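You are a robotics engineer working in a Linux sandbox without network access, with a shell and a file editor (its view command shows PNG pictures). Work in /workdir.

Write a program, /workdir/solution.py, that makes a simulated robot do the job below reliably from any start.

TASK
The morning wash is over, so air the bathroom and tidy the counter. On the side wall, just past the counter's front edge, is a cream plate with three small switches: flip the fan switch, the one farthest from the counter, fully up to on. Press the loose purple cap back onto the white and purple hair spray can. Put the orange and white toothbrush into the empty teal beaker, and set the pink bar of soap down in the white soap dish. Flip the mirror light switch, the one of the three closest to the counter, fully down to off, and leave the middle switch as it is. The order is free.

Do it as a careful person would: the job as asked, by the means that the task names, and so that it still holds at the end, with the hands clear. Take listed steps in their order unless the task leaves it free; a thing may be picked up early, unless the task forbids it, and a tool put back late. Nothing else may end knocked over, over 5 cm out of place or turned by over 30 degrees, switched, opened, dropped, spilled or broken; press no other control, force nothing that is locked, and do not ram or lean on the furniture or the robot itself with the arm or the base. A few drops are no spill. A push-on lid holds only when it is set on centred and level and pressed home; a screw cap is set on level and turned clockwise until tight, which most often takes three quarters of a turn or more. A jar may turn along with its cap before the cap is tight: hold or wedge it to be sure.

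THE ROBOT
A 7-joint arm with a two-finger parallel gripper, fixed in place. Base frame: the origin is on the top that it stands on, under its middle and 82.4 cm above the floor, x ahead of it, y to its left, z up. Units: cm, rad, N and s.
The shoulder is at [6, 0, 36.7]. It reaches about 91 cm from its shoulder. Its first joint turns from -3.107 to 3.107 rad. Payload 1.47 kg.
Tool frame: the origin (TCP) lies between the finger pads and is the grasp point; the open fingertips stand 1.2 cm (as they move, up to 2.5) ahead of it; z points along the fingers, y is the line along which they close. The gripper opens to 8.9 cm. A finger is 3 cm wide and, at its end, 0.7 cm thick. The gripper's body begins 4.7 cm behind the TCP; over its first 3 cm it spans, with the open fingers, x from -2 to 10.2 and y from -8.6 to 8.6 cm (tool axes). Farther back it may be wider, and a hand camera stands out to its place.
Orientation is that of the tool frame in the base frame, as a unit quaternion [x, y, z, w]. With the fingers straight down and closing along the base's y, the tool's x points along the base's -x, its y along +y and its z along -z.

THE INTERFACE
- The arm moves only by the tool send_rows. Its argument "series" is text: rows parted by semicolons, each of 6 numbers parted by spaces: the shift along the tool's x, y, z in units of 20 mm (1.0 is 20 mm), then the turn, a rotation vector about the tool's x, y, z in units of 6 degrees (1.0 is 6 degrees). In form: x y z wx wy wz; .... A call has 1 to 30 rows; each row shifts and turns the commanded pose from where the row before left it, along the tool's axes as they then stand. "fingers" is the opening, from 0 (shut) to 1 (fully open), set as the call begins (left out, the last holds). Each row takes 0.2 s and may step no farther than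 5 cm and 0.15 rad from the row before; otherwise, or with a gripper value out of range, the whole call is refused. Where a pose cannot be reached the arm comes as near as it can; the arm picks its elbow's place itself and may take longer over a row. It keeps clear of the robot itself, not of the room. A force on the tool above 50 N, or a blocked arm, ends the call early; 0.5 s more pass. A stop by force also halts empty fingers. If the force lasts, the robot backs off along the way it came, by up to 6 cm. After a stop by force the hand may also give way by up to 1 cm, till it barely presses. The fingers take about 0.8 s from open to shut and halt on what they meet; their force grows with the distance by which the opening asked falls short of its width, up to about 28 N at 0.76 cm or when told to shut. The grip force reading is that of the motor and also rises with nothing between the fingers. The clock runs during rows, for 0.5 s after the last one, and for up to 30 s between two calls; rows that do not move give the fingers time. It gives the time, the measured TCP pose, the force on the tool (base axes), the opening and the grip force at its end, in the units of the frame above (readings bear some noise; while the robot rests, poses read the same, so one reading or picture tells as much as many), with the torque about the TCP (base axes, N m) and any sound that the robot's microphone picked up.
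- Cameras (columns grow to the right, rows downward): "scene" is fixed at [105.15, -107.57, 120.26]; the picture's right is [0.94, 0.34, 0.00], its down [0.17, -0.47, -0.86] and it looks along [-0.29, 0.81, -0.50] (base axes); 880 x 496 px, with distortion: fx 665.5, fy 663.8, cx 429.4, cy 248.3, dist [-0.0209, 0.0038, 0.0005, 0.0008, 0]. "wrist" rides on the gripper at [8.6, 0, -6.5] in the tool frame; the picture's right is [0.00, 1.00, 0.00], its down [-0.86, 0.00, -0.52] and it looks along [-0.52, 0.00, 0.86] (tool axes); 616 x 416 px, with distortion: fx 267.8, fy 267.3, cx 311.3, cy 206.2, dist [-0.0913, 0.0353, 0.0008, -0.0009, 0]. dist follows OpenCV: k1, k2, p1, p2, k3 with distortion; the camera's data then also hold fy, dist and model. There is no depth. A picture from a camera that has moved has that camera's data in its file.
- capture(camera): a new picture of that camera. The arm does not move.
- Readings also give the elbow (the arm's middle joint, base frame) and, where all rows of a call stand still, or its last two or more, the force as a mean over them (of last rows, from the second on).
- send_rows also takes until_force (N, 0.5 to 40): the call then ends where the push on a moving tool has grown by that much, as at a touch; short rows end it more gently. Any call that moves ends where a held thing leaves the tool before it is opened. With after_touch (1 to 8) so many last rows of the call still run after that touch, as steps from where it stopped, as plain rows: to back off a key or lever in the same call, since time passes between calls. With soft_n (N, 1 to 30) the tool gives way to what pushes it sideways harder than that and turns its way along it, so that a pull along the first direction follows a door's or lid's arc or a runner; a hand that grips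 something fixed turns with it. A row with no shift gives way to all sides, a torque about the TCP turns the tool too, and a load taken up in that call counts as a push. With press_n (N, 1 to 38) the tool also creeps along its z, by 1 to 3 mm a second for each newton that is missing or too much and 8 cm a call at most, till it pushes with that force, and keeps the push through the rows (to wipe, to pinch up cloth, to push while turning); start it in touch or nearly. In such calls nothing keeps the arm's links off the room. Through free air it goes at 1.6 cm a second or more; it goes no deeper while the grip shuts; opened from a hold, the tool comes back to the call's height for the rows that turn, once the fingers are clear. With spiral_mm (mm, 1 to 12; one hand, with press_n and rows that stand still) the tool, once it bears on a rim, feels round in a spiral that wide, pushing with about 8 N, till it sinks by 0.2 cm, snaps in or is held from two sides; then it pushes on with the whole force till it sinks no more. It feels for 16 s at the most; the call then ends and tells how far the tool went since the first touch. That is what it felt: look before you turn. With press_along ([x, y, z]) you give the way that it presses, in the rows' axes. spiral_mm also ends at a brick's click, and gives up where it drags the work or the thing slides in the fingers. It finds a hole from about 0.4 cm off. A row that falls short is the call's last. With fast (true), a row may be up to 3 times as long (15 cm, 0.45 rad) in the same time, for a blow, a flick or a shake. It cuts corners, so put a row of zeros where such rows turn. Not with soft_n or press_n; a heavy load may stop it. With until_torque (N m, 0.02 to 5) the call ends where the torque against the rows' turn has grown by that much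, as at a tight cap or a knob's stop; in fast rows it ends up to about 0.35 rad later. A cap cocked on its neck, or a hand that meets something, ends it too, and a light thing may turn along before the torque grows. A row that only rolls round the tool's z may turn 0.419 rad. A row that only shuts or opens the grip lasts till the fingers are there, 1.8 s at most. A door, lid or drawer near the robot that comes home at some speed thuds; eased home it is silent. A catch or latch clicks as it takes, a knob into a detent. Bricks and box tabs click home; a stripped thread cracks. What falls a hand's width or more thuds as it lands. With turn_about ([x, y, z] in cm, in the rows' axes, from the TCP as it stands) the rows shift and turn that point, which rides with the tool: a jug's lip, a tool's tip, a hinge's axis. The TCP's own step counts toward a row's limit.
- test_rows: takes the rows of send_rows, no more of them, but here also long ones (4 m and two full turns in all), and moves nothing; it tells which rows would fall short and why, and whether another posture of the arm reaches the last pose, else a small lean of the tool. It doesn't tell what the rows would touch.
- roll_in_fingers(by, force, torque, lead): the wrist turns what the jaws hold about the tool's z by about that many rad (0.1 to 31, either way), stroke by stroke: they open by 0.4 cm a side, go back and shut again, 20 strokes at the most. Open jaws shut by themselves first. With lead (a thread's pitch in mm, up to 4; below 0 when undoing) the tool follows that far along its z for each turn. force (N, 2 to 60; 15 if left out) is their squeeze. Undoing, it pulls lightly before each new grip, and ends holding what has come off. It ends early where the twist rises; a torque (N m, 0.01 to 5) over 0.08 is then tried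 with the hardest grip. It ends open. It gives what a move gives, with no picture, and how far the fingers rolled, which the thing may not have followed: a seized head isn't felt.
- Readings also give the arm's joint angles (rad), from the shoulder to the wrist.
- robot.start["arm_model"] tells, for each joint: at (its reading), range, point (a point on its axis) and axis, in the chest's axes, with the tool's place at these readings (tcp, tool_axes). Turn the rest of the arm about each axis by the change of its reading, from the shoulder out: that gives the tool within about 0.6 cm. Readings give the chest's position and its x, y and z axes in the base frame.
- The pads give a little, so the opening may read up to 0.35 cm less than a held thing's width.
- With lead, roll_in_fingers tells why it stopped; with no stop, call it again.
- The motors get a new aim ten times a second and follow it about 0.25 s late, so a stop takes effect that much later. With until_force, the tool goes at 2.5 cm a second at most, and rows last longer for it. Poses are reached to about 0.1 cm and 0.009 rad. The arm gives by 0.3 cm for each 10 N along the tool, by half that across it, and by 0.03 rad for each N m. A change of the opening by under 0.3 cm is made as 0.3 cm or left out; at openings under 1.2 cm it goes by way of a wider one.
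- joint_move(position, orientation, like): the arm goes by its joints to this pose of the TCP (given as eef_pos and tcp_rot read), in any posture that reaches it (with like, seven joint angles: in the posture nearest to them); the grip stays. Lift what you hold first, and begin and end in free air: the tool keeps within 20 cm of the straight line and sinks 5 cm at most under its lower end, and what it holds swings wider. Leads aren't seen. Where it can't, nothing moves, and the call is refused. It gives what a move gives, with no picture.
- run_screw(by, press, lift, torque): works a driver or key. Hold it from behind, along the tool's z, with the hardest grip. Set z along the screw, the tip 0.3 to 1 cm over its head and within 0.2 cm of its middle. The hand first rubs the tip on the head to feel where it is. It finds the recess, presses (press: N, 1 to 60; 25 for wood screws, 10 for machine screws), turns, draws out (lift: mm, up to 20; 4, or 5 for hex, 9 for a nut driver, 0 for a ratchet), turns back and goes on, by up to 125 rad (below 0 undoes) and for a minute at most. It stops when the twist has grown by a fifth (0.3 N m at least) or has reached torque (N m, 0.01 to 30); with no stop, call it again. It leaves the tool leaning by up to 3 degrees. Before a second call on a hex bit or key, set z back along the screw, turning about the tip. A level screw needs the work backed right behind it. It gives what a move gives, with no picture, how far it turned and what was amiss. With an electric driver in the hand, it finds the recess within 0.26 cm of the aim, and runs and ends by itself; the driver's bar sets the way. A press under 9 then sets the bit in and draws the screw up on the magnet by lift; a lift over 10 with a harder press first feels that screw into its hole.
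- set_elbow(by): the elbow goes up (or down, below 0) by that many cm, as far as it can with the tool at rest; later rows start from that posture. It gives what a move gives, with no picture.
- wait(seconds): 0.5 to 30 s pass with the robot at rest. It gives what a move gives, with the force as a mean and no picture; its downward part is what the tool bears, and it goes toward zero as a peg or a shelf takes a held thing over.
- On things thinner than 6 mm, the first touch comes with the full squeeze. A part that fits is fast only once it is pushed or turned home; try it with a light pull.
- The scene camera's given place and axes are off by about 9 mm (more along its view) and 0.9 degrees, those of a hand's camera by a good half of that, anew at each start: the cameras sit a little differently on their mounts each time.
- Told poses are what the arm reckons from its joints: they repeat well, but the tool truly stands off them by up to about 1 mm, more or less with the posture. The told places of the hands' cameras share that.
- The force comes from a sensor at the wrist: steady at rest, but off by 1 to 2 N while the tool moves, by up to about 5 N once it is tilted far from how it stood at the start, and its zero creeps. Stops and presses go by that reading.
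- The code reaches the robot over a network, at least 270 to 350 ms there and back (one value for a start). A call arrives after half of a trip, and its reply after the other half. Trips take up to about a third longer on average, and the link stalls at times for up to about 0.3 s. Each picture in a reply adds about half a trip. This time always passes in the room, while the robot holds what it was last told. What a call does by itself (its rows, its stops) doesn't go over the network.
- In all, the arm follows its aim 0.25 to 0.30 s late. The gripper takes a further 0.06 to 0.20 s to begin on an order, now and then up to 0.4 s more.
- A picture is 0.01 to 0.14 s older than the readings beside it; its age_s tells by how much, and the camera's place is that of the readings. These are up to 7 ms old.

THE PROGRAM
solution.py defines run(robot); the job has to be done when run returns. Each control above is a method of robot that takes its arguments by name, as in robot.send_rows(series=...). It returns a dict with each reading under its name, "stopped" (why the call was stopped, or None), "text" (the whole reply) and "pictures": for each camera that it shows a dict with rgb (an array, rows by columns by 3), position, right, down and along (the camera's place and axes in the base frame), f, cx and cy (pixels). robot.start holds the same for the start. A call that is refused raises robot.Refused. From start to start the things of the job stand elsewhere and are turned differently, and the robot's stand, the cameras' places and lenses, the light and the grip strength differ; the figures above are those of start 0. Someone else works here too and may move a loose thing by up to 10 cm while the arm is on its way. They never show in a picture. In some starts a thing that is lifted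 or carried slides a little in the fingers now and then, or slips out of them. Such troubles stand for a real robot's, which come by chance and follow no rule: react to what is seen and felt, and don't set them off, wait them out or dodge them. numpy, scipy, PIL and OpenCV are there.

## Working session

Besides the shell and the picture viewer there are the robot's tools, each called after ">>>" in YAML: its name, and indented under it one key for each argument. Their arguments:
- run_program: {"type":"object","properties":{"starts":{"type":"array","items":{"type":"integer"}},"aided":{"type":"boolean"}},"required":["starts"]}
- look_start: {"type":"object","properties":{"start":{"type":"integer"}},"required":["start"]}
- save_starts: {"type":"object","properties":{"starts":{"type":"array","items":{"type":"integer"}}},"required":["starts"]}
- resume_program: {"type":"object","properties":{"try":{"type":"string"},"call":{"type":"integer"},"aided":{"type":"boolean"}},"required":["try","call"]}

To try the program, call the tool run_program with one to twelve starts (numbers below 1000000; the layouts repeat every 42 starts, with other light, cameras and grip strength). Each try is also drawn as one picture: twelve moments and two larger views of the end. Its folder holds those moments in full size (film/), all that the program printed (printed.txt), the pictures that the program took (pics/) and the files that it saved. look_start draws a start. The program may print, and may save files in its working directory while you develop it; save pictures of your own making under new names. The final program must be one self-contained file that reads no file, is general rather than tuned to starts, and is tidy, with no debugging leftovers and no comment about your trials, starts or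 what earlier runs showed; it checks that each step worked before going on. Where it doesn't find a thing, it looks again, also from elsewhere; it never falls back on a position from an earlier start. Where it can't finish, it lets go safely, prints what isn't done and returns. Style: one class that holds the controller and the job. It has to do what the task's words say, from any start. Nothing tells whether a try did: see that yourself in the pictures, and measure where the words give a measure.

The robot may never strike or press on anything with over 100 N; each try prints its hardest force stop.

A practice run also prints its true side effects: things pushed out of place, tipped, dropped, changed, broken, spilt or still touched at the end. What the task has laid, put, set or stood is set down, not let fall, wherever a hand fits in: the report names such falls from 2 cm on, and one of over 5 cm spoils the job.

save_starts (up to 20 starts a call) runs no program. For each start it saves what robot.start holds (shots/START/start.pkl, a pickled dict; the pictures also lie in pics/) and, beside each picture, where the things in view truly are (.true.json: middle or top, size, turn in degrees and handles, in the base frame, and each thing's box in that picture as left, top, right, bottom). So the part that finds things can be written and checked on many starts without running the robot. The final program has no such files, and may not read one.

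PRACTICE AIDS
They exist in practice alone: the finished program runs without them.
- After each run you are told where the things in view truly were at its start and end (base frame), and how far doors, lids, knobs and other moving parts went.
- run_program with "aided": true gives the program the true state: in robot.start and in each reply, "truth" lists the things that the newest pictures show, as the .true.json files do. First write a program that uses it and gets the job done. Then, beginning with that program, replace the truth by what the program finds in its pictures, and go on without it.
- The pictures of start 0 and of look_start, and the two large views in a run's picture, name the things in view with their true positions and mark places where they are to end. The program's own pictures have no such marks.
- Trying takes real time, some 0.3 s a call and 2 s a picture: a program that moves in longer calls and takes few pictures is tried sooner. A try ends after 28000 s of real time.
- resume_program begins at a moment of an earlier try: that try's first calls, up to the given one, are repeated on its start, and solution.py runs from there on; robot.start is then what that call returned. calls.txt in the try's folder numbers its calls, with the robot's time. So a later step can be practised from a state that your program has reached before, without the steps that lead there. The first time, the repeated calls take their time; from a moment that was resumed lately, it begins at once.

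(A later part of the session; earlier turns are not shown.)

```bash
cd /workdir; cat src/a_base.py src/b_see.py
```

```text
"""Air the bathroom and tidy the counter: two switches, the spray can's cap, the soap and the toothbrush.

Lengths are in cm and angles in rad. A pose is a pair (position, rotation matrix) in the base frame.
The room frame lies on the counter's level under the middle switch: x points into the side wall and
y runs along that wall toward the counter.
"""
import contextlib
import itertools
from types import SimpleNamespace

import cv2
import numpy as np
from scipy.optimize import least_squares
from scipy.spatial.transform import Rotation

UP = np.array([0.0, 0.0, 1.0])
FLAT = np.array([1.0, 1.0, 0.0])

# The robot.
SHOULDER = np.array([6.0, 0.0, 36.7])
UPPER_ARM = np.array([5.25, 0.0, 29.3])
FOREARM = np.array([-7.75, 0.0, 34.25])
HAND = np.array([-7.6, 0.0, 24.68])
STRAIGHT_ELBOW = 0.3998
LIMITS = np.array([[-3.05, 3.05], [-2.02, 2.05], [-3.05, 3.05], [-0.05, 3.06], [-3.05, 3.05], [-1.65, 3.10],
                   [-3.05, 3.05]])
FULL_GAP = 8.9
FULL_STRETCH = 94.0
CAMERA_PLACE = np.array([8.6, 0.0, -6.5])
CAMERA_LEAN = 0.542
STAND = ((-14.3, -14.0, -9), (14.3, 22.5, 10.5))

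# The room, in its own frame. The hand keeps out of the boxes: wall, backsplash, sockets and the things at the back.
COUNTER_EDGE = 16.2
KEEP_OUT = (((0.6, -200, -200), (200, 200, 200)), ((-1.3, COUNTER_EDGE, -9), (9, 200, 10)),
            ((-5.5, 50, -9), (9, 200, 22)), ((-59, 43.5, -9), (-33, 200, 4.2)), ((-62, 52, -9), (-36, 200, 9)),
            ((-200, 64, -9), (9, 200, 24)), ((-200, 80, -9), (9, 200, 200)))
SWITCH_PITCH = 4.6
SWITCH_HEIGHT = 32.6
LEVER_SWING = 0.454

# The loose things: half length, half width and height. The toothbrush has its head at +x.
SIZE = {"cap": (2.4, 2.4, 4.3), "can": (2.4, 2.4, 15.4), "beaker": (3.65, 3.65, 10.0),
        "soap": (4.35, 2.85, 3.0), "dish": (6.25, 4.5, 2.4), "brush": (9.5, 0.75, 1.7)}
ROUND = ("cap", "can", "beaker")
CAP_SEAT = 12.3
DISH_FLOOR = 0.9
BEAKER_FLOOR = 0.4
HOME = {"cap": "can", "soap": "dish", "brush": "beaker"}
# The opening on the way to each thing, the one that lets it go, and those that tell that it is held.
APPROACH_GAP = {"cap": 6.4, "soap": 7.2, "brush": 2.8, "beaker": FULL_GAP}
RELEASE_GAP = {"cap": 6.2, "soap": 5.95, "brush": 3.0, "beaker": 8.6}
HELD_GAP = {"cap": (4.1, 5.1), "soap": (4.9, 6.1), "brush": (0.25, 1.7), "beaker": (6.0, 7.6)}
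# The hand and its load travel above this height. Things that are to stay are shifted by no more than NUDGE.
CRUISE = 19.0
NUDGE = 3.8

# Views of the counter: the camera's place (ahead, left, up), its yaw and its pitch from straight down. Ahead is
# toward the side wall, and counts from the shoulder for the near views and from that wall for the far ones.
NEAR_VIEWS = ((46, 0, 39, -0.5, -0.55), (48, 1, 40, 1.25, -0.55), (46, -2, 45, -1.1, 0.4), (48, -10, 50, -0.3, 0.85))
FAR_VIEWS = ((-30, -5, 45, 1.25, 0.5), (-22, -4, 42, 0, -0.1), (-36, -1, 45, -1.0, -0.3))
# The share of its outline that a picture bears out when a thing is well seen. Against that, a fit counts as a
# sighting above SEEN, and the thing counts as gone below GONE.
WELL_SEEN = {"cap": 0.8, "can": 0.75, "beaker": 0.8, "soap": 0.8, "dish": 0.9, "brush": 0.68, "plate": 0.7}
SEEN, GONE = 0.7, 0.55
# Colours, each bounded by lines a * red + b * blue > least over the log ratios to green: (a, b, least, ramp).
TINTS = {"purple": ((0, 1, 0.25, 0.4), (1, -0.1, -0.03, 0.1)),
         "teal": ((-1, 0, 0.13, 0.24), (-0.2, 1, -0.2, 0.1), (0, -1, -0.25, 0.1)),
         "pink": ((1, 0.8, 0.13, 0.24), (0, 1, -0.17, 0.1), (0.7, -1, -0.03, 0.1)),
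         "orange": ((1, 0.15, 0.17, 0.26), (-0.2, -1, 0.05, 0.1)),
         "floor": ((1, -0.5, 0.27, 0.2),)}


class Setback(Exception):
    """A step went wrong, or things are no longer as they were planned for."""


def unit(v):
    v = np.asarray(v, float)
    return v / np.linalg.norm(v, axis=-1, keepdims=True)


def wrap(angle):
    return (angle + np.pi) % (2 * np.pi) - np.pi


def grid(*axes):
    return [a.ravel() for a in np.meshgrid(*axes, indexing="ij")]


def spin(axis, angle):
    """Rotation matrices about the axis numbered 0, 1 or 2."""
    angle = np.asarray(angle, float)
    i, j = (axis + 1) % 3, (axis + 2) % 3
    R = np.zeros(angle.shape + (3, 3))
    R[..., axis, axis] = 1
    R[..., i, i] = R[..., j, j] = np.cos(angle)
    R[..., j, i] = np.sin(angle)
    R[..., i, j] = -np.sin(angle)
    return R


def turned(vector):
    return Rotation.from_rotvec(vector).as_matrix()


def turn_between(first, second):
    return Rotation.from_matrix(first.T @ second).as_rotvec()


def frame(z, x):
    z = unit(z)
    x = unit(x - z * (x @ z))
    return np.column_stack([x, np.cross(z, x), z])


def pointing(yaw, tilt):
    """Fingers down with the camera on the side of yaw, then swung toward that side by tilt."""
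    return spin(2, yaw) @ spin(1, -np.asarray(tilt)) @ np.diag([1.0, -1.0, -1.0])


def compose(outer, inner):
    return outer[0] + (outer[1] @ inner[0][..., None])[..., 0], outer[1] @ inner[1]


def invert(pose):
    return -pose[1].T @ pose[0], pose[1].T


def stacked(poses):
    return tuple(np.array(part) for part in zip(*poses))


def picked(poses, index):
    return poses[0][index], poses[1][index]


def raised(pose, height):
    return pose[0] + np.multiply.outer(height, UP), pose[1]


def bearing(point):
    return np.arctan2(point[..., 1], point[..., 0] - SHOULDER[0])


def heading(R):
    return np.arctan2(R[1, 0], R[0, 0])


def arm_at(q):
    """The tool's position and orientation, the elbow and the wrist at the joint angles q."""
    turns = list(itertools.accumulate((spin(1 if i % 2 else 2, q[..., i]) for i in range(7)), np.matmul))
    elbow = SHOULDER + turns[2] @ UPPER_ARM
    wrist = elbow + turns[3] @ FOREARM
    return wrist + turns[5] @ HAND, turns[6] @ spin(2, np.pi), elbow, wrist


def postures(p, R, samples=41):
    """For each tool pose the most relaxed joint angles, and their strain (inf: out of reach)."""
    q7 = np.linspace(-2.9, 2.9, samples)
    R6 = R[:, None] @ spin(2, -q7 - np.pi)
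    wrist = p[:, None] - R6 @ HAND - SHOULDER
    upper, fore = np.linalg.norm(UPPER_ARM), np.linalg.norm(FOREARM)
    bend = ((wrist ** 2).sum(-1) - upper ** 2 - fore ** 2) / (2 * upper * fore)
    q4 = STRAIGHT_ELBOW + np.arccos(np.clip(bend, -1, 1))
    in_forearm = spin(1, -q4) @ UPPER_ARM + FOREARM
    in_hand = np.einsum("...ji,...j->...i", R6, wrist)
    sine = -in_hand[..., 1] / in_forearm[..., 0]
    possible = np.tile((abs(bend) <= 1) & (abs(sine) <= 1), 4)
    twist = np.arcsin(np.clip(sine, -1, 1))
    angles = []
    for q5 in (twist, wrap(np.pi - twist)):
        q6 = wrap(np.arctan2(in_forearm[..., 0] * np.cos(q5), in_forearm[..., 2])
                  - np.arctan2(in_hand[..., 0], in_hand[..., 2]))
        R3 = R6 @ spin(1, -q6) @ spin(2, -q5) @ spin(1, -q4)
        for s in (1, -1):
            q1 = np.arctan2(s * R3[..., 1, 2], s * R3[..., 0, 2])
            q2 = s * np.arccos(np.clip(R3[..., 2, 2], -1, 1))
            q3 = np.arctan2(s * R3[..., 2, 1], -s * R3[..., 2, 0])
            angles.append(np.stack([q1, q2, q3, q4, q5, q6, q7 + 0 * q4], -1))
    q = np.concatenate(angles, 1)
    margin = np.minimum(q - LIMITS[:, 0], LIMITS[:, 1] - q).min(-1)
    strain = (0.5 * wrap(q[..., 0] - bearing(p)[:, None]) ** 2 + q ** 2 @ [0, 0, 0.5, 0, 0.2, 0, 0.05]
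              + 4 * np.clip(0.4 - margin, 0, 1) + 5 * np.clip(0.85 - q[..., 3], 0, 1))
    strain[~possible | (margin < 0.05)] = np.inf
    return q[np.arange(len(p)), strain.argmin(1)], strain.min(1)


def fingertip(gap):
    """How far the fingertips stand ahead of the TCP at this opening."""
    return np.sqrt(5.5 ** 2 - (gap / 2 - 0.87) ** 2) - 2.96


def finger_balls(gap):
    """Balls (x, y, z, radius) that fill the fingers, in the tool frame."""
    tip = fingertip(gap)
    return np.array([(x, s * (gap / 2 + 0.35), tip - 0.35, 0.35) for s in (1, -1) for x in (-1.15, 0, 1.15)]
                    + [(x, s * (gap / 2 + 0.6), tip - z, 0.65) for s in (1, -1) for x in (-0.9, 0.9)
                       for z in (1.7, 3.0, 4.3)])


def hand_balls(gap):
    """Balls that fill the rest of the hand: links, body, camera and wrist."""
    tip = fingertip(gap)
    balls = [(0, s * (gap / 2 + y), tip - z, 1.3) for s in (1, -1) for y, z in ((1.1, 5.2), (2.1, 6.6), (3.1, 8.0))]
    for z, half in ((-5.2, 1.8), (-8, 2.3), (-11, 2.9), (-14, 3.2)):
        balls += [(x, y, z, 0.5) for x in (-half, half) for y in (-4.6, -2.3, 0, 2.3, 4.6)]
        balls += [(0, y, z, 0.5) for y in (-4.7, 4.7)]
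    balls += [(-4.8, y, z, 1.0) for y in (-1.2, 1.2) for z in (-8.7, -11)]
    balls += [(9.2, 0, -7.5, 1.9), (6.3, 0, -9.7, 1.2), (0, -4.6, -16.5, 1.2)] + [(0, 0, z, 4.0) for z in (-17, -21, -25)]
    return np.array(balls)


def thing_balls(name):
    """Balls that fill a loose thing, in its own frame."""
    length, width, height = SIZE[name]
    if name == "brush":
        return np.array([(x, 0, 0.7, 0.7) for x in np.linspace(-8.8, 8.8, 12)])
    around = np.arange(12) * np.pi / 6
    bulge = 1.0 if name in ROUND else 0.6
    x, y = (np.sign(v) * abs(v) ** bulge for v in (np.cos(around), np.sin(around)))
    return np.array([((length - 0.5) * a, (width - 0.5) * b, z, 0.5) for a, b in zip(x, y) for z in (0.5, height - 0.5)])


def box_distance(points, low, high):
    d = np.maximum(np.asarray(low) - points, points - np.asarray(high))
    return np.linalg.norm(np.maximum(d, 0), axis=-1) + np.minimum(d.max(-1), 0)


def post_distance(points, foot, radius, top):
    side = np.hypot(points[..., 0] - foot[0], points[..., 1] - foot[1]) - radius
    above = points[..., 2] - top
    return np.hypot(np.maximum(side, 0), np.maximum(above, 0)) + np.minimum(np.maximum(side, above), 0)


def new_view(picture):
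    """A picture of the hand's camera, freed of distortion, with the camera's pose."""
    height, width = picture["rgb"].shape[:2]
    lens = np.array([[picture["f"], 0, picture["cx"]], [0, picture["fy"], picture["cy"]], [0, 0, 1]])
    wide = lens + [[0, 0, 36], [0, 0, 24], [0, 0, 0]]
    u, v = cv2.initUndistortRectifyMap(lens, np.array(picture["dist"], float), None, wide, (width + 72, height + 48),
                                       cv2.CV_32FC1)
    rgb = cv2.remap(picture["rgb"], u, v, cv2.INTER_CUBIC, borderMode=cv2.BORDER_REPLICATE)
    axes = np.column_stack([picture["right"], picture["down"], picture["along"]])
    return SimpleNamespace(rgb=rgb, lens=wide, pose=(np.array(picture["position"], float), axes), fields={},
                           clear=np.uint8((u > 2) & (u < width - 3) & (v > 2) & (v < height - 3)))


def project(view, points):
    """The pixels of points, and their depths."""
    seen = (points - view.pose[0]) @ (view.lens @ view.pose[1].T).T
    return seen[..., :2] / np.maximum(seen[..., 2:], 0.01), seen[..., 2]


def sample(image, pixels):
    flat = np.float32(pixels).reshape(-1, pixels.shape[-2], 2).clip(-9, 9999)
    return cv2.remap(image, flat, None, cv2.INTER_LINEAR).reshape(pixels.shape[:-1] + image.shape[2:])


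def log_colours(view):
    """Brightness, and red and blue against green, all on a log scale, so that light and shade matter little."""
    red, green, blue = np.log(cv2.GaussianBlur(np.float32(view.rgb), (0, 0), 0.7) + 12).transpose(2, 0, 1)
    return (red + green + blue) / 3, red - green, blue - green


def tint(view, colour):
    """For each pixel, from 0 to 1, how surely it has this colour."""
    if colour not in view.fields:
        _, red, blue = log_colours(view)
        sides = [0.5 + (a * red + b * blue - least) / ramp for a, b, least, ramp in TINTS[colour]]
        view.fields[colour] = np.min(sides, 0).clip(0, 1)
    return view.fields[colour]


def edge_field(view, colour, blur):
    """A vector for each pixel that is of unit length on an edge and fades within blur pixels of it.

    With a colour it points out of the patches of that colour; without, it has twice the angle of any edge's normal.
    """
    if (colour, blur) not in view.fields:
        if blur:
            field = cv2.GaussianBlur(edge_field(view, colour, 0), (0, 0), blur) * np.float32(2.5 * blur + 0.5)
        elif colour:
            field = -np.dstack(np.gradient(tint(view, colour))[::-1])
        else:
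            slopes = np.array(np.gradient(np.array(log_colours(view)), axis=(1, 2)))
            grain = np.median(np.hypot(*slopes)[:, view.clear > 0], axis=1)
            slopes /= np.hypot(2.2 * grain, 0.007)[:, None, None]
            dy, dx = np.take_along_axis(slopes, np.hypot(*slopes).argmax(0)[None, None], 1)[:, 0]
            crest = cv2.Canny(np.int16(100 * dx), np.int16(100 * dy), 60, 100, L2gradient=True) > 0
            field = np.dstack([dx ** 2 - dy ** 2, 2 * dx * dy]) * (crest / (dx ** 2 + dy ** 2 + 1))[..., None]
        view.fields[colour, blur] = np.float32(field if blur else field * view.clear[..., None])
    return view.fields[colour, blur]


def mount_error(views):
    """How the camera truly sits on the hand, as a pose in its told frame: so that rays to matched features meet."""
    sift, found = cv2.SIFT_create(contrastThreshold=0.012, enable_precise_upscale=True), []
    for view in views:
        spots, looks = sift.detectAndCompute(cv2.cvtColor(view.rgb, cv2.COLOR_RGB2GRAY), view.clear)
        found.append((unit(np.array([(*spot.pt, 1) for spot in spots]) @ np.linalg.inv(view.lens).T), looks))
    matches = [(i, j, found[i][0][best.queryIdx], found[j][0][best.trainIdx])
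               for i, j in itertools.combinations(range(len(views)), 2)
               for best, second in cv2.BFMatcher().knnMatch(found[i][1], found[j][1], k=2)
               if best.distance < 0.8 * second.distance]
    i, j, first, second = stacked(matches)
    told = stacked([view.pose for view in views])

    def misses(error):
        p, R = compose(told, (error[:3], turned(error[3:])))
        a, b, baseline = (R[i] @ first[..., None])[..., 0], (R[j] @ second[..., None])[..., 0], p[j] - p[i]
        spread = np.sqrt((np.cross(a, baseline) ** 2 + np.cross(b, baseline) ** 2).sum(1))
        return views[0].lens[0, 0] * (np.cross(a, b) * baseline).sum(1) / spread

    error, usual = np.zeros(6), np.repeat([1.5, 0.03], 3)
    for limit, scale in ((14, 2), (3, 0.7), (1.5, 0.3)):
        good = abs(misses(error)) < limit
        error = least_squares(lambda e: np.r_[misses(e)[good], e / usual], error, loss="cauchy", f_scale=scale,
                              x_scale=usual).x
    return error[:3], turned(error[3:])


def counter_edge(views):
    """The line on the counter's level beyond which the floor shows: its heading with the counter on the left, how
    far to the left of the shoulder it runs, and what length of it is seen."""
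    x, y = np.meshgrid(np.arange(-30, 90, 0.5), np.arange(-80, 80, 0.5), indexing="ij")
    pixels = [project(view, SHOULDER * FLAT + np.dstack([x, y, 0 * x]))[0] for view in views]
    floor = np.fmax.reduce([np.where(sample(view.clear, at), sample(tint(view, "floor"), at), np.nan)
                            for view, at in zip(views, pixels)])
    dx, dy = np.nan_to_num(np.gradient(floor))

    def best_line(angle):
        c, s = np.cos(angle), np.sin(angle)
        strips = np.bincount(np.int32(4 * (y * c - x * s) + 600.5).ravel(), (dx * s - dy * c).ravel() / 2, 1200)
        lengths = np.convolve(strips, np.hanning(11), "same")[440:580]
        return lengths.max(), angle, lengths.argmax() / 4 - 40

    angle = max(map(best_line, np.radians(np.arange(-100, 101, 1.5))))[1]
    length, angle, left = max(map(best_line, angle + np.radians(np.arange(-2, 2, 0.1))))
    return angle, left, length


def ring(length, width, corner, z, x=0.0):
    """Points round a level rectangle with rounded corners, given by its half sides."""
    angle = (np.arange(32) + 0.5) * np.pi / 16
    c, s = np.cos(angle), np.sin(angle)
    return np.c_[x + np.sign(c) * (length - corner) + corner * c, np.sign(s) * (width - corner) + corner * s, z + 0 * c]


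def lathe(*profile):
    return np.vstack([ring(r, r, r, z) for r, z in profile])


def rod(z, *profile):
    """Points round a rod that lies along x, from its half width and half height at places along it."""
    return np.vstack([ring(1, 1, 1, 0)[::2, [2, 0, 1]] * [0, width, height] + [x, 0, z] for x, width, height in profile])


def outline(points, pixels, count):
    """Evenly spread marks on the outline of a convex part: points of the part, and the outward normals in the picture."""
    corners = cv2.convexHull(np.float32(pixels), returnPoints=False)[:, 0]
    corners = np.r_[corners, corners[0]]
    sides = np.diff(pixels[corners], axis=0)
    lengths = np.linalg.norm(sides, axis=1) + 1e-6
    ends = np.cumsum(lengths)
    along = (np.arange(count) + 0.5) * ends[-1] / count
    i = np.searchsorted(ends, along)
    share = ((ends[i] - along) / lengths[i])[:, None]
    return share * points[corners[i]] + (1 - share) * points[corners[i + 1]], sides[i, ::-1] * [1, -1] / lengths[i, None]


def support(view, marks, poses, slack):
    """For each pose, how many of the marks lie on fitting edges of the picture, give or take slack cm."""
    total = np.zeros(len(poses[0]))
    for points, normals, colour in marks:
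        pixels, depth = project(view, poses[0][:, None] + points @ poses[1].transpose(0, 2, 1))
        blur = 2 ** int(np.clip(np.log2(slack * view.lens[0, 0] / max(depth.mean(), 1)) + 0.5, 0, 4))
        u, v = normals.T
        wanted = normals if colour else np.c_[u * u - v * v, 2 * u * v]
        total += (sample(edge_field(view, colour, blur), pixels) * wanted).sum(-1).clip(-0.3, 1).sum(1)
    return total


# What is seen of each thing: convex parts, each with its points, its colour (None: any edge) and its number of marks.
PARTS = {
    "cap": [(lathe((1.4, 0), (2.15, 4.3)), "purple", 32), (lathe((2.2, 0), (2.2, 4.3)), None, 40)],
    "can": [(lathe((2.3, 0), (2.3, 11.45), (1.85, 13.55)), None, 60), (lathe((1.5, 14.2)), None, 24),
            (lathe((0.8, 15.15)), None, 16)],
    "beaker": [(lathe((2.65, 0), (3.65, 10)), "teal", 56), (lathe((3.52, 10)), None, 28)],
    "soap": [(np.vstack([ring(4.42 - inset, 2.85 - inset, 2.35 - inset, z)
                         for inset, z in ((1, 0), (0.3, 0.5), (0, 1.5), (0.3, 2.5), (1, 3))]), "pink", 56)],
    "dish": [(ring(6.2, 4.45, 2.45, 2.5), None, 64)]
    + [(ring(0.05, 2.2, 0.05, 0.7, x), None, 6) for x in (-3.1, -1.04, 1.04, 3.1)],
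    "brush": [(rod(0.8, (-6.9, 0.72, 0.45), (-4, 0.84, 0.55), (-0.1, 0.6, 0.4)), "orange", 36),
              (rod(0.8, (0, 0.5, 0.35), (6.4, 0.3, 0.25)), None, 14), (rod(0.9, (6.5, 0.5, 0.6), (9.3, 0.5, 0.6)), None, 12)],
    "plate": [(ring(8.2, 5.83, 0.1, -0.2)[:, [2, 0, 1]], None, 60)]
    + [(ring(0.36, 0.36, 0.36, -0.2, y)[:, [2, 0, 1]] + 4.76 * UP, None, 10) for y in (-4.66, 0, 4.66)],
    "lever": [(np.transpose(grid(ends, (-0.41, 0.41), (-0.35, 0.35))), None, 10) for ends in ((-2.3, -0.5), (-2.3,))],
}
```

```bash
cd /workdir; cat src/c_arm.py src/c2_look.py
```

```text
class BathroomJob:
    """Holds the robot's controller, what is known of the room, and the steps of the job."""

    def __init__(self, robot):
        self.robot = robot
        self.reading = robot.start
        self.mount_error = np.zeros(3), np.eye(3)
        self.room = None
        self.switch_height = SWITCH_HEIGHT
        self.things = {}
        self.last_seen = {}
        self.false_alarms = dict.fromkeys(SIZE, 0)
        self.lost = set()
        self.stowed = set()
        self.cap_locked = False
        self.nudged = set()
        self.balked = []
        self.held = None
        self.grip = None

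    # ---- The arm ----

    @property
    def tool(self):
        return np.array(self.reading["eef_pos"]), Rotation.from_quat(self.reading["tcp_rot"]).as_matrix()

    @property
    def joints(self):
        return np.array(self.reading["joint angles"])

    @property
    def gap(self):
        return self.reading["opening"]

    def command(self, control, **arguments):
        """Give the robot an order; tells whether it was stopped. Notices a held thing that is gone."""
        try:
            self.reading = getattr(self.robot, control)(**arguments)
        except self.robot.Refused as refusal:
            raise Setback(f"the robot refused a move ({refusal})") from None
        name = self.held
        if name and not HELD_GAP[name][0] < self.gap < HELD_GAP[name][1]:
            self.held = None
            self.forget(name, self.tool[0])
            raise Setback(f"the {name} slipped out of the fingers")
        return bool(self.reading["stopped"])

    def rest(self, seconds=0.5):
        """Let the arm settle; gives the mean force on the tool."""
        self.command("wait", seconds=seconds)
        return np.array(self.reading["ft_force"])

    def set_gap(self, gap):
        self.command("send_rows", series="0 0 0 0 0 0", fingers=float(np.clip(gap / FULL_GAP, 0, 1)))
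        self.rest()

    def glide(self, *poses, pace=1.5, touch=None, **options):
        """Go straight through the poses, by pace cm a row; tells whether a force stopped the tool."""
        rows, (p0, R0) = [], self.tool
        for p, R in poses:
            turn = turn_between(R0, R)
            count = max(1, int(np.ceil(max(np.linalg.norm(p - p0) / pace, np.linalg.norm(turn) / 0.07))))
            for i in range(count):
                shift = (R0 @ turned(turn * i / count)).T @ (p - p0) / count
                rows.append(" ".join(f"{v:.4f}" for v in np.r_[shift / 2, turn / count / np.radians(6)]))
            p0, R0 = p, R
        if touch:
            options["until_force"] = touch
        stopped = any(self.command("send_rows", series="; ".join(rows[i:i + 30]), **options)
                      for i in range(0, len(rows), 30))
        self.rest()
        return stopped

    def bear_down(self, *poses):
        """Press lightly downward while going through the poses; gives the force on the tool at the end."""
        self.glide(*poses, pace=0.4, press_n=5.5, press_along=(-self.tool[1][2]).tolist())
        return self.rest(1.0)

    def is_at(self, pose, slack):
        p, R = self.tool
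        return np.linalg.norm(p - pose[0]) < slack and np.linalg.norm(turn_between(R, pose[1])) < slack / 8

    def move(self, *poses, pace=0.5, touch=6):
        """Go through the poses without touching anything, and make sure that the last one is reached."""
        stopped = self.glide(*poses, pace=pace, touch=touch)
        if not stopped and not self.is_at(poses[-1], 0.15) and self.is_at(poses[-1], 2.0):
            stopped = self.glide(poses[-1], pace=pace, touch=touch)
        if stopped or not self.is_at(poses[-1], 0.5):
            self.balked.append(poses[-1])
            raise Setback("the hand met something on its way" if stopped else "the arm fell short of its aim")

    def swing(self, q):
        """Go by the joints to these joint angles."""
        p, R = arm_at(q)[:2]
        if self.command("joint_move", position=p.tolist(), orientation=Rotation.from_matrix(R).as_quat().tolist(),
                        like=q.tolist()):
            raise Setback("the arm was stopped on its way")

    def moving_balls(self):
        """Balls that fill the hand and what it holds, in the tool frame."""
        balls = [finger_balls(self.gap), hand_balls(self.gap)]
        if self.held:
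            load = thing_balls(self.held)
            balls.append(np.c_[self.grip[0] + load[:, :3] @ self.grip[1].T, load[:, 3]])
        return np.vstack(balls)

    def rise(self):
        """Go straight up till the hand and its load are above all that stands on the counter."""
        (p, R), balls = self.tool, self.moving_balls()
        lift = CRUISE - (p[2] + balls[:, :3] @ R[2] - balls[:, 3]).min()
        if lift > 3:
            self.glide(raised(self.tool, 3), pace=0.5, touch=15)
        if lift > 1.5:
            self.glide(raised((p, R), lift))

    def travel(self, goal):
        """Bring the tool, with whatever it holds, to a pose in free air, and the arm into a relaxed posture."""
        end, strain = postures(*stacked([goal]), 121)
        if not np.isfinite(strain[0]):
            raise Setback("a pose is out of reach")
        self.rise()
        self.balked.append(goal)
        for q in self.route(self.joints, end[0]):
            self.swing(q)
        self.balked.pop()
        self.rest()

    def route(self, start, end):
        """Postures that lead from start to end. The arm lifts and folds on the way as much as it needs to."""
        t = np.linspace(0, 1, 25)[:, None]
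        balls, best = self.moving_balls(), (-np.inf, None)
        for lift, fold in sorted(zip(*grid((0, 0.1, 0.2, 0.35, 0.5, 0.8), (0, 0.2, 0.5, -0.3))), key=lambda a: a[0] + abs(a[1])):
            q = start + t * (end - start) + np.sin(np.pi * t) * [0, -lift, 0, fold, 0, 0, 0]
            q = np.clip(q, LIMITS[:, 0], LIMITS[:, 1])
            p, R = arm_at(q)[:2]
            height = (p[:, None, 2] + R[:, 2] @ balls[:, :3].T - balls[:, 3]).min(1)
            room = np.min([self.clearance(p, R, balls, self.things), self.arm_clearance(q, {}),
                           height - CRUISE + 5], 0)
            if room.min() > best[0]:
                steps = max(1 + int(abs(end - start).max() / 1.2), 4 if lift or fold else 1)
                best = room.min(), q[np.linspace(0, 24, steps + 1).astype(int)[1:]]
            if room.min() > min(3.0, room[0] - 0.3, room[-1] - 0.3):
                break
        if best[0] < min(0.5, room[0] - 0.3):
            raise Setback("there is no free way for the arm")
        return best[1]

    # ---- Room to move ----

    def others(self, *names):
        return {name: pose for name, pose in self.things.items() if name not in names}

    def distance(self, points, things):
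        """How far points are from the robot's own base, from the fixtures and from the given things."""
        found = [box_distance(points, *STAND), post_distance(points, SHOULDER, 7, 42)]
        if self.room is not None:
            in_room = (points - self.room[0]) @ self.room[1]
            found += [box_distance(in_room, *box) for box in KEEP_OUT]
        for name, (p, R) in things.items():
            length, width, height = SIZE[name]
            if name in ROUND and R[2, 2] > 0.9:
                found.append(post_distance(points, p, width, p[2] + height))
            else:
                found.append(box_distance((points - p) @ R, (-length, -width, 0), (length, width, height)))
        return np.min(found, 0)

    def clearance(self, p, R, balls, things, floor=True):
        """For each pose, the room that balls riding on it have."""
        points = p[:, None] + balls[:, :3] @ R.transpose(0, 2, 1)
        room = self.distance(points, things)
        return ((np.minimum(room, points[..., 2]) if floor else room) - balls[:, 3]).min(1)

    def arm_clearance(self, q, things):
        """For each posture, the room that wrist and forearm have."""
        elbow, wrist = arm_at(q)[2:]
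        forearm = wrist[:, None] + np.linspace(0, 0.6, 4)[:, None] * (elbow - wrist)[:, None]
        return np.minimum(self.distance(forearm, things), forearm[..., 2]).min(1) - 5.5

    def effort(self, poses, gap, things, lift):
        """How hard it is to come straight down to each tool pose from lift above it; inf where it can't be done."""
        room = np.minimum(self.clearance(*poses, hand_balls(gap), things),
                          self.clearance(*poses, finger_balls(gap), things, floor=False))
        cost, ok = np.full(len(room), np.inf), room > 0.4
        if ok.any():
            p, R = picked(poses, ok)
            (low, strain), (high, strain_high) = postures(p, R), postures(p + lift * UP, R)
            room = np.min([room[ok], self.arm_clearance(low, things), self.arm_clearance(high, things)], 0)
            total = (np.maximum(strain, strain_high) + 2 * np.clip(abs(high - low).max(1) - 1.1, 0, 9)
                     + 1.5 * np.clip(2.2 - room, 0, 9) ** 2)
            for p0, R0 in self.balked:
                total += 5 * (np.linalg.norm((p - p0) * FLAT, axis=1) < 2.5) * ((R * R0).sum((1, 2)) > 2.9)
            cost[ok] = np.where(room > 0.4, total, np.inf)
        return cost

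    # ---- Seeing ----

    def view_of(self, picture):
        """The view in a picture just taken, with what the hand and its load hide struck out."""
        view = new_view(picture)
        view.pose = compose(view.pose, self.mount_error)
        (p, R), balls = self.tool, np.vstack([finger_balls(self.gap), hand_balls(self.gap)])
        for pixel, depth, radius in zip(*project(view, p + balls[:, :3] @ R.T), balls[:, 3]):
            if depth > 3:
                cv2.circle(view.clear, np.int32(pixel).tolist(), int((radius + 0.45) * view.lens[0, 0] / depth), 0, -1)
        for points, _, _ in PARTS[self.held] if self.held else ():
            p, R = compose(self.tool, self.grip)
            hull = cv2.convexHull(np.int32(project(view, p + points @ R.T)[0].clip(-3000, 3000)))
            cv2.polylines(cv2.fillConvexPoly(view.clear, hull, 0), [hull], True, 0, 24)
        return view

    def capture(self):
        return self.view_of(self.robot.capture(camera="wrist")["pictures"]["wrist"])

    def marks(self, name, pose, view, things=None):
        """The marks on a thing's outlines, part by part; if things are given, only those that are in plain sight."""
        (p, R), found = pose, []
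        for points, colour, count in PARTS[name]:
            pixels, depth = project(view, p + points @ R.T)
            if depth.min() < 2:
                continue
            points, normals = outline(points, pixels, count)
            placed = p + points @ R.T
            shown = sample(view.clear, project(view, placed)[0]) > 0
            if things is not None and shown.any():
                rays = placed + np.linspace(0.02, 0.75, 32)[:, None, None] * (view.pose[0] - placed)
                shown &= self.distance(rays, things).min(0) > 0.15
            if shown.any():
                found.append((points[shown], normals[shown], colour))
        return found

    def fit(self, name, pose, views, things, steps=(0.8, 0.4, 0.15, 0.05)):
        """Fit a thing to the views from a pose nearby.

        Gives the pose, how well the visible marks bear it out, and how many whole outlines they amount to.
        """
        for step in steps:
            span = np.arange(-2, 3) * step
            x, y, w = grid(span, span, (0.0,) if name in ROUND else span)
            z, yaw = (w, 0 * w) if name == "plate" else (0 * w, w / SIZE[name][0])
            poses = pose[0] + np.c_[x, y, z], spin(2, yaw) @ pose[1]
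            marks = [self.marks(name, pose, view, things) for view in views]
            score = sum(support(view, seen, poses, 0.6 * step) for view, seen in zip(views, marks))
            pose = picked(poses, (score - 0.01 * (x ** 2 + y ** 2 + w ** 2)).argmax())
        count = sum(len(part[0]) for seen in marks for part in seen)
        score = sum(support(view, seen, stacked([pose]), 0.1)[0] for view, seen in zip(views, marks))
        return pose, score / max(count, 1) / WELL_SEEN[name], count / sum(part[2] for part in PARTS[name])

    def search(self, name, views, things, height=0.0):
        """Look for a thing at a height all over the counter. Gives the pose that the views bear out best, or None."""
        (origin, axes), colour = self.room, PARTS[name][0][1]
        turn = 0.1 if name in ROUND else 2 * np.pi if name == "brush" else np.pi
        x, y = grid(np.arange(-6, 6.1), np.arange(-6, 6.1))
        rough = []
        for cell in zip(*grid(np.arange(-81, 0, 12), np.arange(COUNTER_EDGE + 6, 60, 12), [height])):
            middle = origin + axes @ cell
            spots = middle + np.c_[x, y, 0 * x] @ axes.T
            spots = spots[self.distance(spots + UP, things) > min(SIZE[name][1], 2) - 1.5]
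            useful = [view for view in views if len(spots) and (not colour or sample(
                tint(view, colour), project(view, spots + 0.6 * SIZE[name][2] * UP)[0]).max() > 0.5)]
            for R in spin(2, np.arange(0, turn, np.pi / 12)) if useful else ():
                poses = spots, np.tile(R, (len(spots), 1, 1))
                score = sum(support(view, self.marks(name, (middle, R), view), poses, 0.5) for view in useful)
                rough.append((score.max(), picked(poses, score.argmax())))
        fits = [self.fit(name, pose, views, things) for _, pose in sorted(rough, key=lambda found: -found[0])[:10]]
        self.note("search", name, height, *max(((f[1], f[2]) for f in fits if f[2] > 0.75), default=(0, 0)))
        fits = [(quality * share / (share + 0.5), pose) for pose, quality, share in fits if quality > SEEN and share > 0.75]
        return max(fits, key=lambda found: found[0])[1] if fits else None

    def recognise(self, name, views):
        """Find a thing in the views, in its home or on the counter. Tells whether it is there."""
        pose, home = None, self.things.get(HOME.get(name))
        self.things.pop(name, None)
        if name in ("cap", "can") and not self.held == "cap":
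            on_can = self.search("cap", views, self.others("cap", "can"), CAP_SEAT)
            if on_can:
                self.things.update(cap=on_can, can=raised(on_can, -CAP_SEAT))
                return True
        elif name == "soap" and home:
            pose, quality, share = self.fit(name, raised(home, DISH_FLOOR), views, self.others("dish"))
            self.note("in dish", quality, share, (pose[0] - home[0]) @ home[1])
            pose = pose if quality > SEEN and share > 0.6 else None
        elif name == "brush" and home:
            mouth = home[0] + lathe(*[(r, SIZE["beaker"][2]) for r in np.sqrt(np.arange(0.2, 10, 0.4))])
            if self.note("orange", max(sample(tint(view, "orange") * view.clear, project(view, mouth)[0]).mean() for view in views)) > 0.02:
                pose = home[0] + SIZE["brush"][0] * UP, spin(1, -np.pi / 2)
        pose = pose or self.search(name, views, self.things)
        if pose:
            self.things[name] = pose
        return name in self.things

    def forget(self, name, place):
        """A thing is no longer where it was known to be; it will be looked for around this place."""
        for gone in [name] + [inside for inside in self.stowed if HOME[inside] == name]:
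            self.things.pop(gone, None)
            self.last_seen[gone] = place * FLAT

    def look(self):
        """Take a view, and bring what is known of the things near the hand up to date."""
        view = self.capture()
        for name, known in self.others(*self.stowed).items():
            if np.linalg.norm(known[0] - view.pose[0]) < 42:
                pose, quality, share = self.fit(name, known, [view], self.others(name))
                self.note("look", name, quality, share, pose[0] - known[0])
                if quality > SEEN and share > 0.7:
                    self.things[name] = pose
                elif share > 0.35 and quality < GONE * 0.75 ** self.false_alarms[name]:
                    self.forget(name, known[0])
        return view

    # ---- Going to look ----

    def views_from(self, origin, along, vantages):
        """Views from vantages, which are given in a level frame with this origin and heading."""
        views = []
        for *place, yaw, pitch in vantages:
            R = pointing(along + yaw, pitch + CAMERA_LEAN)
            with contextlib.suppress(Setback):
                self.travel((origin + spin(2, along) @ place - R @ CAMERA_PLACE, R))
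                views.append(self.capture())
        return views

    def go_over(self, spot):
        """Bring the camera to where it has a clear view from above of a spot on the counter."""
        yaw, slant = grid(np.arange(12) * np.pi / 6, np.linspace(-0.6, 0.6, 7))
        R, balls = pointing(yaw, slant - 0.2 + CAMERA_LEAN), self.moving_balls()
        height = np.maximum(33, CRUISE + 1 - (R[:, 2] @ (balls[:, :3] - CAMERA_PLACE).T - balls[:, 3]).min(1))
        sight = height[:, None] * (UP - np.tan(slant)[:, None] * spin(2, yaw)[:, :, 0])
        p = spot * FLAT + sight - R @ CAMERA_PLACE
        q, strain = postures(p, R)
        tall = {name: pose for name, pose in self.things.items() if np.linalg.norm((pose[0] - spot) * FLAT) > 3}
        leeway = self.distance(spot * FLAT + np.linspace(0.15, 0.8, 10)[:, None, None] * sight, tall).min(0)
        cost = (self.effort((p, R), self.gap, self.things, 0) + 5 * slant ** 2 + 0.6 * np.clip(4 - leeway, 0, 9)
                + 0.3 * abs(q - self.joints).max(1))
        self.travel(picked((p, R), cost.argmin()))

    def find(self, name):
        """Look for a thing from above: first where it was last, then all along the counter. Tells whether it is found."""
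        origin, axes = self.room
        sweep = [origin + axes @ (x, y, 0) for y in (28, 46) for x in (-12, -32, -52)]
        missed = name not in self.things
        last = self.last_seen.get(name, sweep[0]) if missed else self.things[name][0] * FLAT
        for spot in [last] + sorted(sweep, key=lambda spot: np.linalg.norm(spot - last)):
            try:
                self.go_over(spot)
            except Setback as setback:
                self.note("no view", name, str(setback))
                continue
            if self.recognise(name, [self.look()]):
                self.false_alarms[name] += missed and np.linalg.norm(self.things[name][0] - last) < 0.7
                return True
        return False

    def find_missing(self):
        """Look for every thing whose place isn't known, other than those already sought in vain."""
        for name in SIZE:
            if name not in {*self.things, *self.lost, self.held} and not self.find(name):
                self.lost.add(name)

    def find_room(self, views):
        """Place the room by the counter's front edge and the switch plate. Tells whether both are seen."""
        along, left, length = counter_edge(views)
        axes = spin(2, along)
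        starts = [SHOULDER * FLAT + axes @ (ahead, left - COUNTER_EDGE, SWITCH_HEIGHT) for ahead in range(55, 105, 2)]
        fits = [self.fit("plate", (start, axes), views, None) for start in starts]
        (p, R), quality, share = max(fits, key=lambda found: found[1] * min(found[2], 1))
        self.note("room", length, quality, share)
        if length > 18 and quality > SEEN and share > 0.7:
            self.room, self.switch_height = (p * FLAT, R), p[2]
        return self.room is not None

    def survey(self):
        """Find the room and the things in it, and learn from the same views how the camera sits on the hand."""
        foot, views = SHOULDER * FLAT, [self.view_of(self.robot.start["pictures"]["wrist"])]
        for yaw in (-0.7, 0.5, -1.7):
            if counter_edge(views)[2] < 18:
                views += self.views_from(foot, yaw, [(38, 0, 50, 0, 0)])
        along, _, length = counter_edge(views)
        if length < 18:
            raise Setback("the counter's edge is not to be seen")
        views = self.views_from(foot, along, NEAR_VIEWS)
        for vantage in ((50, -20, 45, -0.2, 1.1), (50, -5, 48, -0.6, 1.0)):
            if not self.find_room(views):
                views += self.views_from(foot, along, [vantage])
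        if not self.find_room(views):
            raise Setback("the switch plate is not to be seen")
        toward_wall = self.room[1][:, 0]
        views += self.views_from(foot + toward_wall * ((self.room[0] - foot) @ toward_wall), along, FAR_VIEWS)
        self.mount_error = mount_error(views)
        for view in views:
            view.pose = compose(view.pose, self.mount_error)
        self.find_room(views)
        for name in ("beaker", "can", "dish", "cap", "soap", "brush"):
            self.recognise(name, views)

    def lever_state(self, lever):
        """Look at the plate from close by, place it anew, and tell whether a lever is up (1) or down (-1)."""
        for aside, above in ((0.1, 7), (-0.15, 9), (0.25, 4)):
            plate = raised(self.room, self.switch_height)
            reach = np.linalg.norm((plate[0] - SHOULDER) * FLAT)
            vantage = min(reach - 24, 72), 0, self.switch_height + above, aside * lever, 1.2
            for view in self.views_from(SHOULDER * FLAT, bearing(plate[0]), [vantage]):
                (p, R), quality, share = self.fit("plate", plate, [view], None, (0.4, 0.3, 0.12, 0.04))
                up, down = (support(view, self.marks("lever", pose, view), stacked([pose]), 0.05)[0] / 20 for pose in
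                            ((p + SWITCH_PITCH * lever * R[:, 1], R @ spin(1, way * LEVER_SWING)) for way in (1, -1)))
                self.note("lever", quality, share, up, down, (p - plate[0]) @ R)
                if quality > SEEN and share > 0.6 and abs(up - down) > 0.15:
                    self.room, self.switch_height = (p * FLAT, R), p[2]
                    return 1 if up > down else -1
        raise Setback("the lever can't be made out")
```

```bash
cd /workdir; cat src/d_plan.py; cat dev/rec.py dev/watch.py
```

```text
    # ---- Choosing grips and places ----

    @staticmethod
    def holds(name):
        """The tool poses, in the thing's frame, that grip it, and how much each is to be avoided."""
        if name == "cap":
            tilt, height = grid(np.radians(np.arange(-20, 61, 5)), (4.0, 4.7))
            return (np.outer(height, UP), pointing(0 * tilt, tilt)), 0.5 * tilt ** 2 + 0.6 * (height - 4.0)
        if name == "beaker":
            tilt = np.radians(np.arange(-15, 61, 15))
            return (np.outer(9.3 + 0 * tilt, UP), pointing(0 * tilt, tilt)), 0.5 * tilt ** 2
        if name == "soap":
            along, side, tilt = grid((0.0,), (0.0,), np.radians(np.arange(-30, 49, 6)))
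            lowest, gap, inset, avoid = 0.55 - 0.4 * abs(tilt), 5.5, 0.9, 1.5 * tilt ** 2
        else:
            along, side, tilt = grid((-5, -2.5, 0, 3, 4, 5), (0, np.pi), np.radians((-30, -20, 0, 20, 30, 40, 50)))
            lowest, gap, inset, avoid = 0.0, 1.0, 0.5, 0.5 * tilt ** 2 + 0.3 * (along == 3)
        R = pointing(side, tilt)
        # The spot of the pads that is to meet the thing lies toward the corner that hangs lowest.
        spot = np.outer(np.clip(4 * tilt, -1, 1), [inset - 1.5, 0, 0]) + (fingertip(gap) - inset) * UP
        x = along - (R @ spot[..., None])[:, 0, 0]
        return (np.c_[x, 0 * x, lowest + fingertip(gap) * np.cos(tilt) + 1.5 * abs(np.sin(tilt))], R), avoid

    @staticmethod
    def alike(name, pose):
        """The poses that leave a thing looking as it does in this one."""
        yaw = np.arange(0, 2 * np.pi, np.pi / 18 if name in ROUND else 2 * np.pi if name == "brush" else np.pi)
        return np.tile(pose[0], (len(yaw), 1)), pose[1] @ spin(2, yaw)

    @staticmethod
    def nearest_alike(name, pose, wanted):
        """The pose that looks like this one and is turned most nearly as wanted."""
        R = pose[1].T @ wanted
        yaw = np.arctan2(R[1, 0] - R[0, 1], R[0, 0] + R[1, 1])
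        yaw = yaw if name in ROUND else 0 if name == "brush" else np.pi * np.round(yaw / np.pi)
        return pose[0], pose[1] @ spin(2, yaw)

    def homes(self, name, things):
        """The poses in which a thing is put away."""
        if name == "cap":
            return self.alike(name, raised(things["can"], CAP_SEAT))
        if name == "soap":
            return self.alike(name, raised(things["dish"], DISH_FLOOR))
        lean, yaw = grid((-0.2, 0.0, 0.2), np.arange(18) * np.pi / 9)
        R = spin(2, yaw) @ spin(1, lean - np.pi / 2)
        foot = things["beaker"][0] + BEAKER_FLOOR * UP - 4 * R[:, :, 0] * FLAT
        return foot + R @ [SIZE["brush"][0], 0, -0.5], R

    def handling(self, name, things, poses, holds, home=False):
        """How hard it is to take or leave a thing with each of the holds (rows) at each of the poses (columns)."""
        around = {other: pose for other, pose in things.items() if other != name}
        beside = {other: pose for other, pose in around.items() if not home or other != HOME[name]}
        h, i = grid(np.arange(len(holds[0])), np.arange(len(poses[0])))
        tools = compose(picked(poses, i), picked(holds, h))
        cost = self.effort(tools, (RELEASE_GAP if home else APPROACH_GAP)[name], around if name == "brush" else beside,
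                           CRUISE - CAP_SEAT * (home and name == "cap"))
        return (cost + 0.5 * (1 + tools[1][:, 2, 2]) ** 2).reshape(len(holds[0]), -1)

    def homing(self, name, things):
        """For each hold, how hard it is to put the thing away with it."""
        holds, cost = self.holds(name)
        if name == "brush":
            cost = np.where(holds[0][:, 0] + 1.8 * holds[1][:, 0, 2] > 2.2, cost, np.inf)
        ok = np.isfinite(cost)
        cost[ok] += self.handling(name, things, self.homes(name, things), picked(holds, ok), True).min(1)
        return cost

    def picking(self, name, things):
        """For each hold, how hard it is to take the thing with it, and the thing's pose that goes with that."""
        starts = self.alike(name, things[name])
        cost = self.handling(name, things, starts, self.holds(name)[0])
        if self.clearance(*stacked([things[name]]), thing_balls(name), {}, floor=False)[0] < -0.2:
            cost += np.inf
        return cost.min(1), picked(starts, cost.argmin(1))

    def fits(self, name, poses, things):
        """The room that a thing has in each pose on the counter: from the others, and from the counter's edge."""
        around = {other: pose for other, pose in things.items() if other != name}
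        from_edge = (poses[0] - self.room[0]) @ self.room[1][:, 1] - COUNTER_EDGE
        return np.minimum(self.clearance(*poses, thing_balls(name), around, floor=False), from_edge - 3.5)

    def free_spots(self, name):
        """Poses in which a thing could be laid down, at the few most open spots of the counter."""
        x, y = grid(np.arange(-80, -5, 2.0), np.arange(COUNTER_EDGE + 6, 41, 2.0))
        p = self.room[0] + np.c_[x, y, 0 * x] @ self.room[1].T
        radius = np.linalg.norm((p - SHOULDER) * FLAT, axis=1)
        worth = (np.minimum(self.distance(p + UP, self.others(name)), 7) + np.minimum(y - COUNTER_EDGE, 12) / 2
                 + np.minimum(self.distance(p + 9 * UP, self.others(name)), 13) - abs(radius - 48) / 6)
        spots = []
        for _ in range(3):
            spots.append(p[worth.argmax()])
            worth[np.linalg.norm(p - spots[-1], axis=1) < 9] = -np.inf
        i, yaw = grid(np.arange(3), np.arange(18) * np.pi / 9)
        poses = np.array(spots)[i], spin(2, yaw)
        return picked(poses, self.fits(name, poses, self.things) > 1.2)

    def shifts(self, name):
        """The poses to which a thing can be shifted along the counter."""
        start = self.things[name]
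        length, angle = grid((5, 8, 12) if name in HOME else (NUDGE,), np.arange(16) * np.pi / 8)
        steps = length[:, None] * spin(2, angle)[:, :, 0]
        R = np.tile(start[1], (len(steps), 1, 1))
        room = np.min([self.fits(name, (start[0] + share * steps, R), self.things) for share in (0.35, 0.7, 1)], 0)
        ok = room > min(0.6, self.fits(name, stacked([start]), self.things)[0])
        return list(zip(start[0] + steps[ok], R[ok]))

    def pushing(self, name, goal):
        """How hard it is to bring a flat thing to the goal with the shut fingers, and their pose in its frame.

        They go behind the slippery soap, and onto the floor of the dish.
        """
        start, inside = self.things[name], name == "dish"
        way = unit((goal[0] - start[0]) @ start[1])
        behind, yaw, tilt = grid((0.0, -1.2) if inside else np.arange(4.5, 11), np.arange(12) * np.pi / 6,
                                 (0, 0.35, 0.7, -0.35, -0.7))
        R = pointing(np.arctan2(way[1], way[0]) + yaw, tilt)
        p = -behind[:, None] * way - R[:, :, 2] * (fingertip(0) - 0.8)
        p[:, 2] = (DISH_FLOOR if inside else 0.4) + fingertip(0) * np.cos(tilt) + 1.5 * abs(np.sin(tilt))
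        cost = 0.1 * abs(behind) + 0.5 * tilt ** 2 + (not inside) * (abs(np.sin(2 * yaw)) + 0.5 * np.cos(yaw) ** 2)
        cost += self.effort(compose(start, (p, R)), 0, self.others(name) if inside else self.things, CRUISE)
        cost += self.effort(compose(goal, (p + 2 * way * (not inside), R)), 0, self.others(name), CRUISE)
        return cost.min() / 2, picked((p, R), cost.argmin())

    def plan(self, name):
        """The next move toward putting a thing away, as (what to do, to which thing, its pose, the hold, the goal).

        Where the thing or its home is hemmed in, the move only makes room.
        """
        holds, avoid = self.holds(name)
        picking, starts = self.picking(name, self.things)
        homing = self.homing(name, self.things)
        h = (picking + homing).argmin()
        cost, best = picking[h] + homing[h], (self.put_home, name, picked(starts, h), picked(holds, h), None)
        if cost > 6 and np.isfinite(picking.min()) and np.isfinite(homing.min()):
            spots = self.free_spots(name)
            there = self.handling(name, self.things, spots, holds)
            total = (picking + avoid)[:, None] + there + (there + homing[:, None]).min(0) + 1
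            if total.size and total.min() < cost:
                h, s = np.unravel_index(total.argmin(), total.shape)
                cost, best = total.min(), (self.lay_down, name, picked(starts, h), picked(holds, h), picked(spots, s))
        for other in ("soap", "dish") if name == "soap" else ("beaker",):
            if cost < 9 or other in self.nudged or other not in self.things:
                continue
            options = []
            for goal in self.shifts(other):
                things = {**self.things, other: goal}
                after = self.picking(name, things)[0] + (self.homing(name, things) if other == "dish" else homing)
                options.append((after.min() + 0.15 * np.linalg.norm(goal[0] - self.things[other][0]) + 2, goal))
            for after, goal in sorted(options, key=lambda option: option[0])[:12]:
                if after < cost:
                    extra, move = self.shifting(other, goal)
                    if after + extra < cost:
                        cost, best = after + extra, move
        self.note("plan", name, best[0].__name__, best[1], cost)
        if not np.isfinite(cost):
            raise Setback(f"the hand has no room to bring the {name} to the {HOME[name]}")
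        return best

    def shifting(self, name, goal):
        """How hard it is to shift a thing along the counter to the goal, and the move that does it."""
        if name not in ROUND:
            cost, hold = self.pushing(name, goal)
            return cost, (self.push, name, self.things[name], hold, goal)
        holds, avoid = self.holds(name)
        starts, goals = self.alike(name, self.things[name]), self.alike(name, goal)
        cost = avoid[:, None] + sum(self.handling(name, self.things, poses, holds) for poses in (starts, goals))
        h, i = np.unravel_index(cost.argmin(), cost.shape)
        return cost.min() / 2, (self.slide, name, picked(starts, i), picked(holds, h), picked(goals, i))

class Recorder:
    def __init__(s,robot): s.r=robot; s.start=robot.start; s.Refused=robot.Refused; s.f=open('trace.txt','w'); s.n=0
    def __getattr__(s,name):
        def call(**k):
            import sys
            who='<'.join(f.f_code.co_name for f in [sys._getframe(i) for i in (1,2,3)])
            s.n+=1; r=getattr(s.r,name)(**k); o={a:b for a,b in k.items() if a in('fingers','until_force','press_n','soft_n')}
            if 'eef_pos' in r: s.f.write('%d %.0f %s %s %s p%s q%s F%s g%.2f %s\n'%(s.n,r['clock'],who,name[:4],o or '',np.array(r['eef_pos']),np.array(r['joint angles']),np.array(r['ft_force']),r['opening'],(r['stopped'] or '')[:70]+str(r.get('sound') or '')))
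            else: s.f.write('%d %s %s %s\n'%(s.n,who,name,r['text'][:200].replace('\n',' ') if name=='test_rows' else ''))
            s.f.flush(); return r
        return call

import pickle
np.set_printoptions(precision=2,suppress=True,linewidth=170)
NAMES={'hair spray can':'can','tooth beaker':'beaker','toothbrush':'brush','bar of soap':'soap','soap dish':'dish','lid':'cap'}
class Dev(BathroomJob):
    log=[]; said=[]; T={}; f=open('notes.txt','w')
    def note(s,*a):
        t=' '.join(['%.0f'%s.reading['clock']]+[str(np.round(v,2)) if not isinstance(v,str) else v for v in a])
        s.f.write(t+'\n'); s.f.flush()
        if a[0] in('SETBACK','again') and len(s.said)<3: s.said.append(t); print(t)
        return a[-1]
    def take_truth(s,tr):
        for t in tr:
            k=NAMES.get(t['name'])
            if k=='cap' and abs(t['size'][0]-4.8)>.11: continue
            old=s.T.get(t['name']); s.T[t['name']]=t
            if k and k==s.held:
                e=compose(s.tool,s.grip); c=e[0]+e[1][:,2]*SIZE[k][2]/2; d=s.tool[1].T@(np.array(t['centre'])-c); dt=t['tilt']-np.degrees(np.arccos(e[1][2,2]))
                s.note('T held',k,d,dt)
            elif k and old and np.linalg.norm(np.subtract(t['centre'],old['centre']))>.6: s.note('T MOVED',k,np.subtract(t['centre'],old['centre']),'tilt',t['tilt'],'tcp',s.tool[0]-old['centre'])
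    def errors(s):
        e={k:np.linalg.norm((s.things[k][0]-s.T[n]['centre'])[:2]) for n,k in NAMES.items() if k in s.things and n in s.T}
        s.note('T err',' '.join('%s %.2f'%i for i in e.items()))
    def capture(s):
        import sys
        r=s.robot.capture(camera='wrist'); s.take_truth(r.get('truth',()))
        who={'views_from':'lever' if sys._getframe(2).f_code.co_name=='lever_state' else 'survey'}.get(sys._getframe(1).f_code.co_name,sys._getframe(3).f_code.co_name)
        s.log.append(dict(name=who,pic=r['pictures']['wrist'],tool=s.tool,gap=s.gap,held=s.held,grip=s.grip,truth=r.get('truth',()),q=s.reading['joint angles'],t=s.reading['clock'],all=dict(s.T),things=dict(s.things),room=s.room,mount=s.mount_error))
        s.note('pic',len(s.log)-1,who)
        return s.view_of(r['pictures']['wrist'])
    def survey(s):
        s.take_truth(s.robot.start.get('truth',())); BathroomJob.survey(s); s.errors(); s.room_error()
    def room_error(s):
        f=s.T.get('fan switch')
        if f: Y=unit(f['axis']); o=(np.array(f['pivot'])+4.6*Y)*FLAT; s.note('T room',(s.room[0]-o)@s.room[1]+(s.switch_height-32.6)*UP,np.degrees(s.room[1][:,0]@Y))
    def lever_state(s,l): r=BathroomJob.lever_state(s,l); s.room_error(); return r
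    def look(s): v=BathroomJob.look(s); s.errors(); return v
def run(robot):
    j=Dev(Recorder(robot))
    try: j.run()
    finally: pickle.dump(j.log,open('log.pkl','wb'))
```

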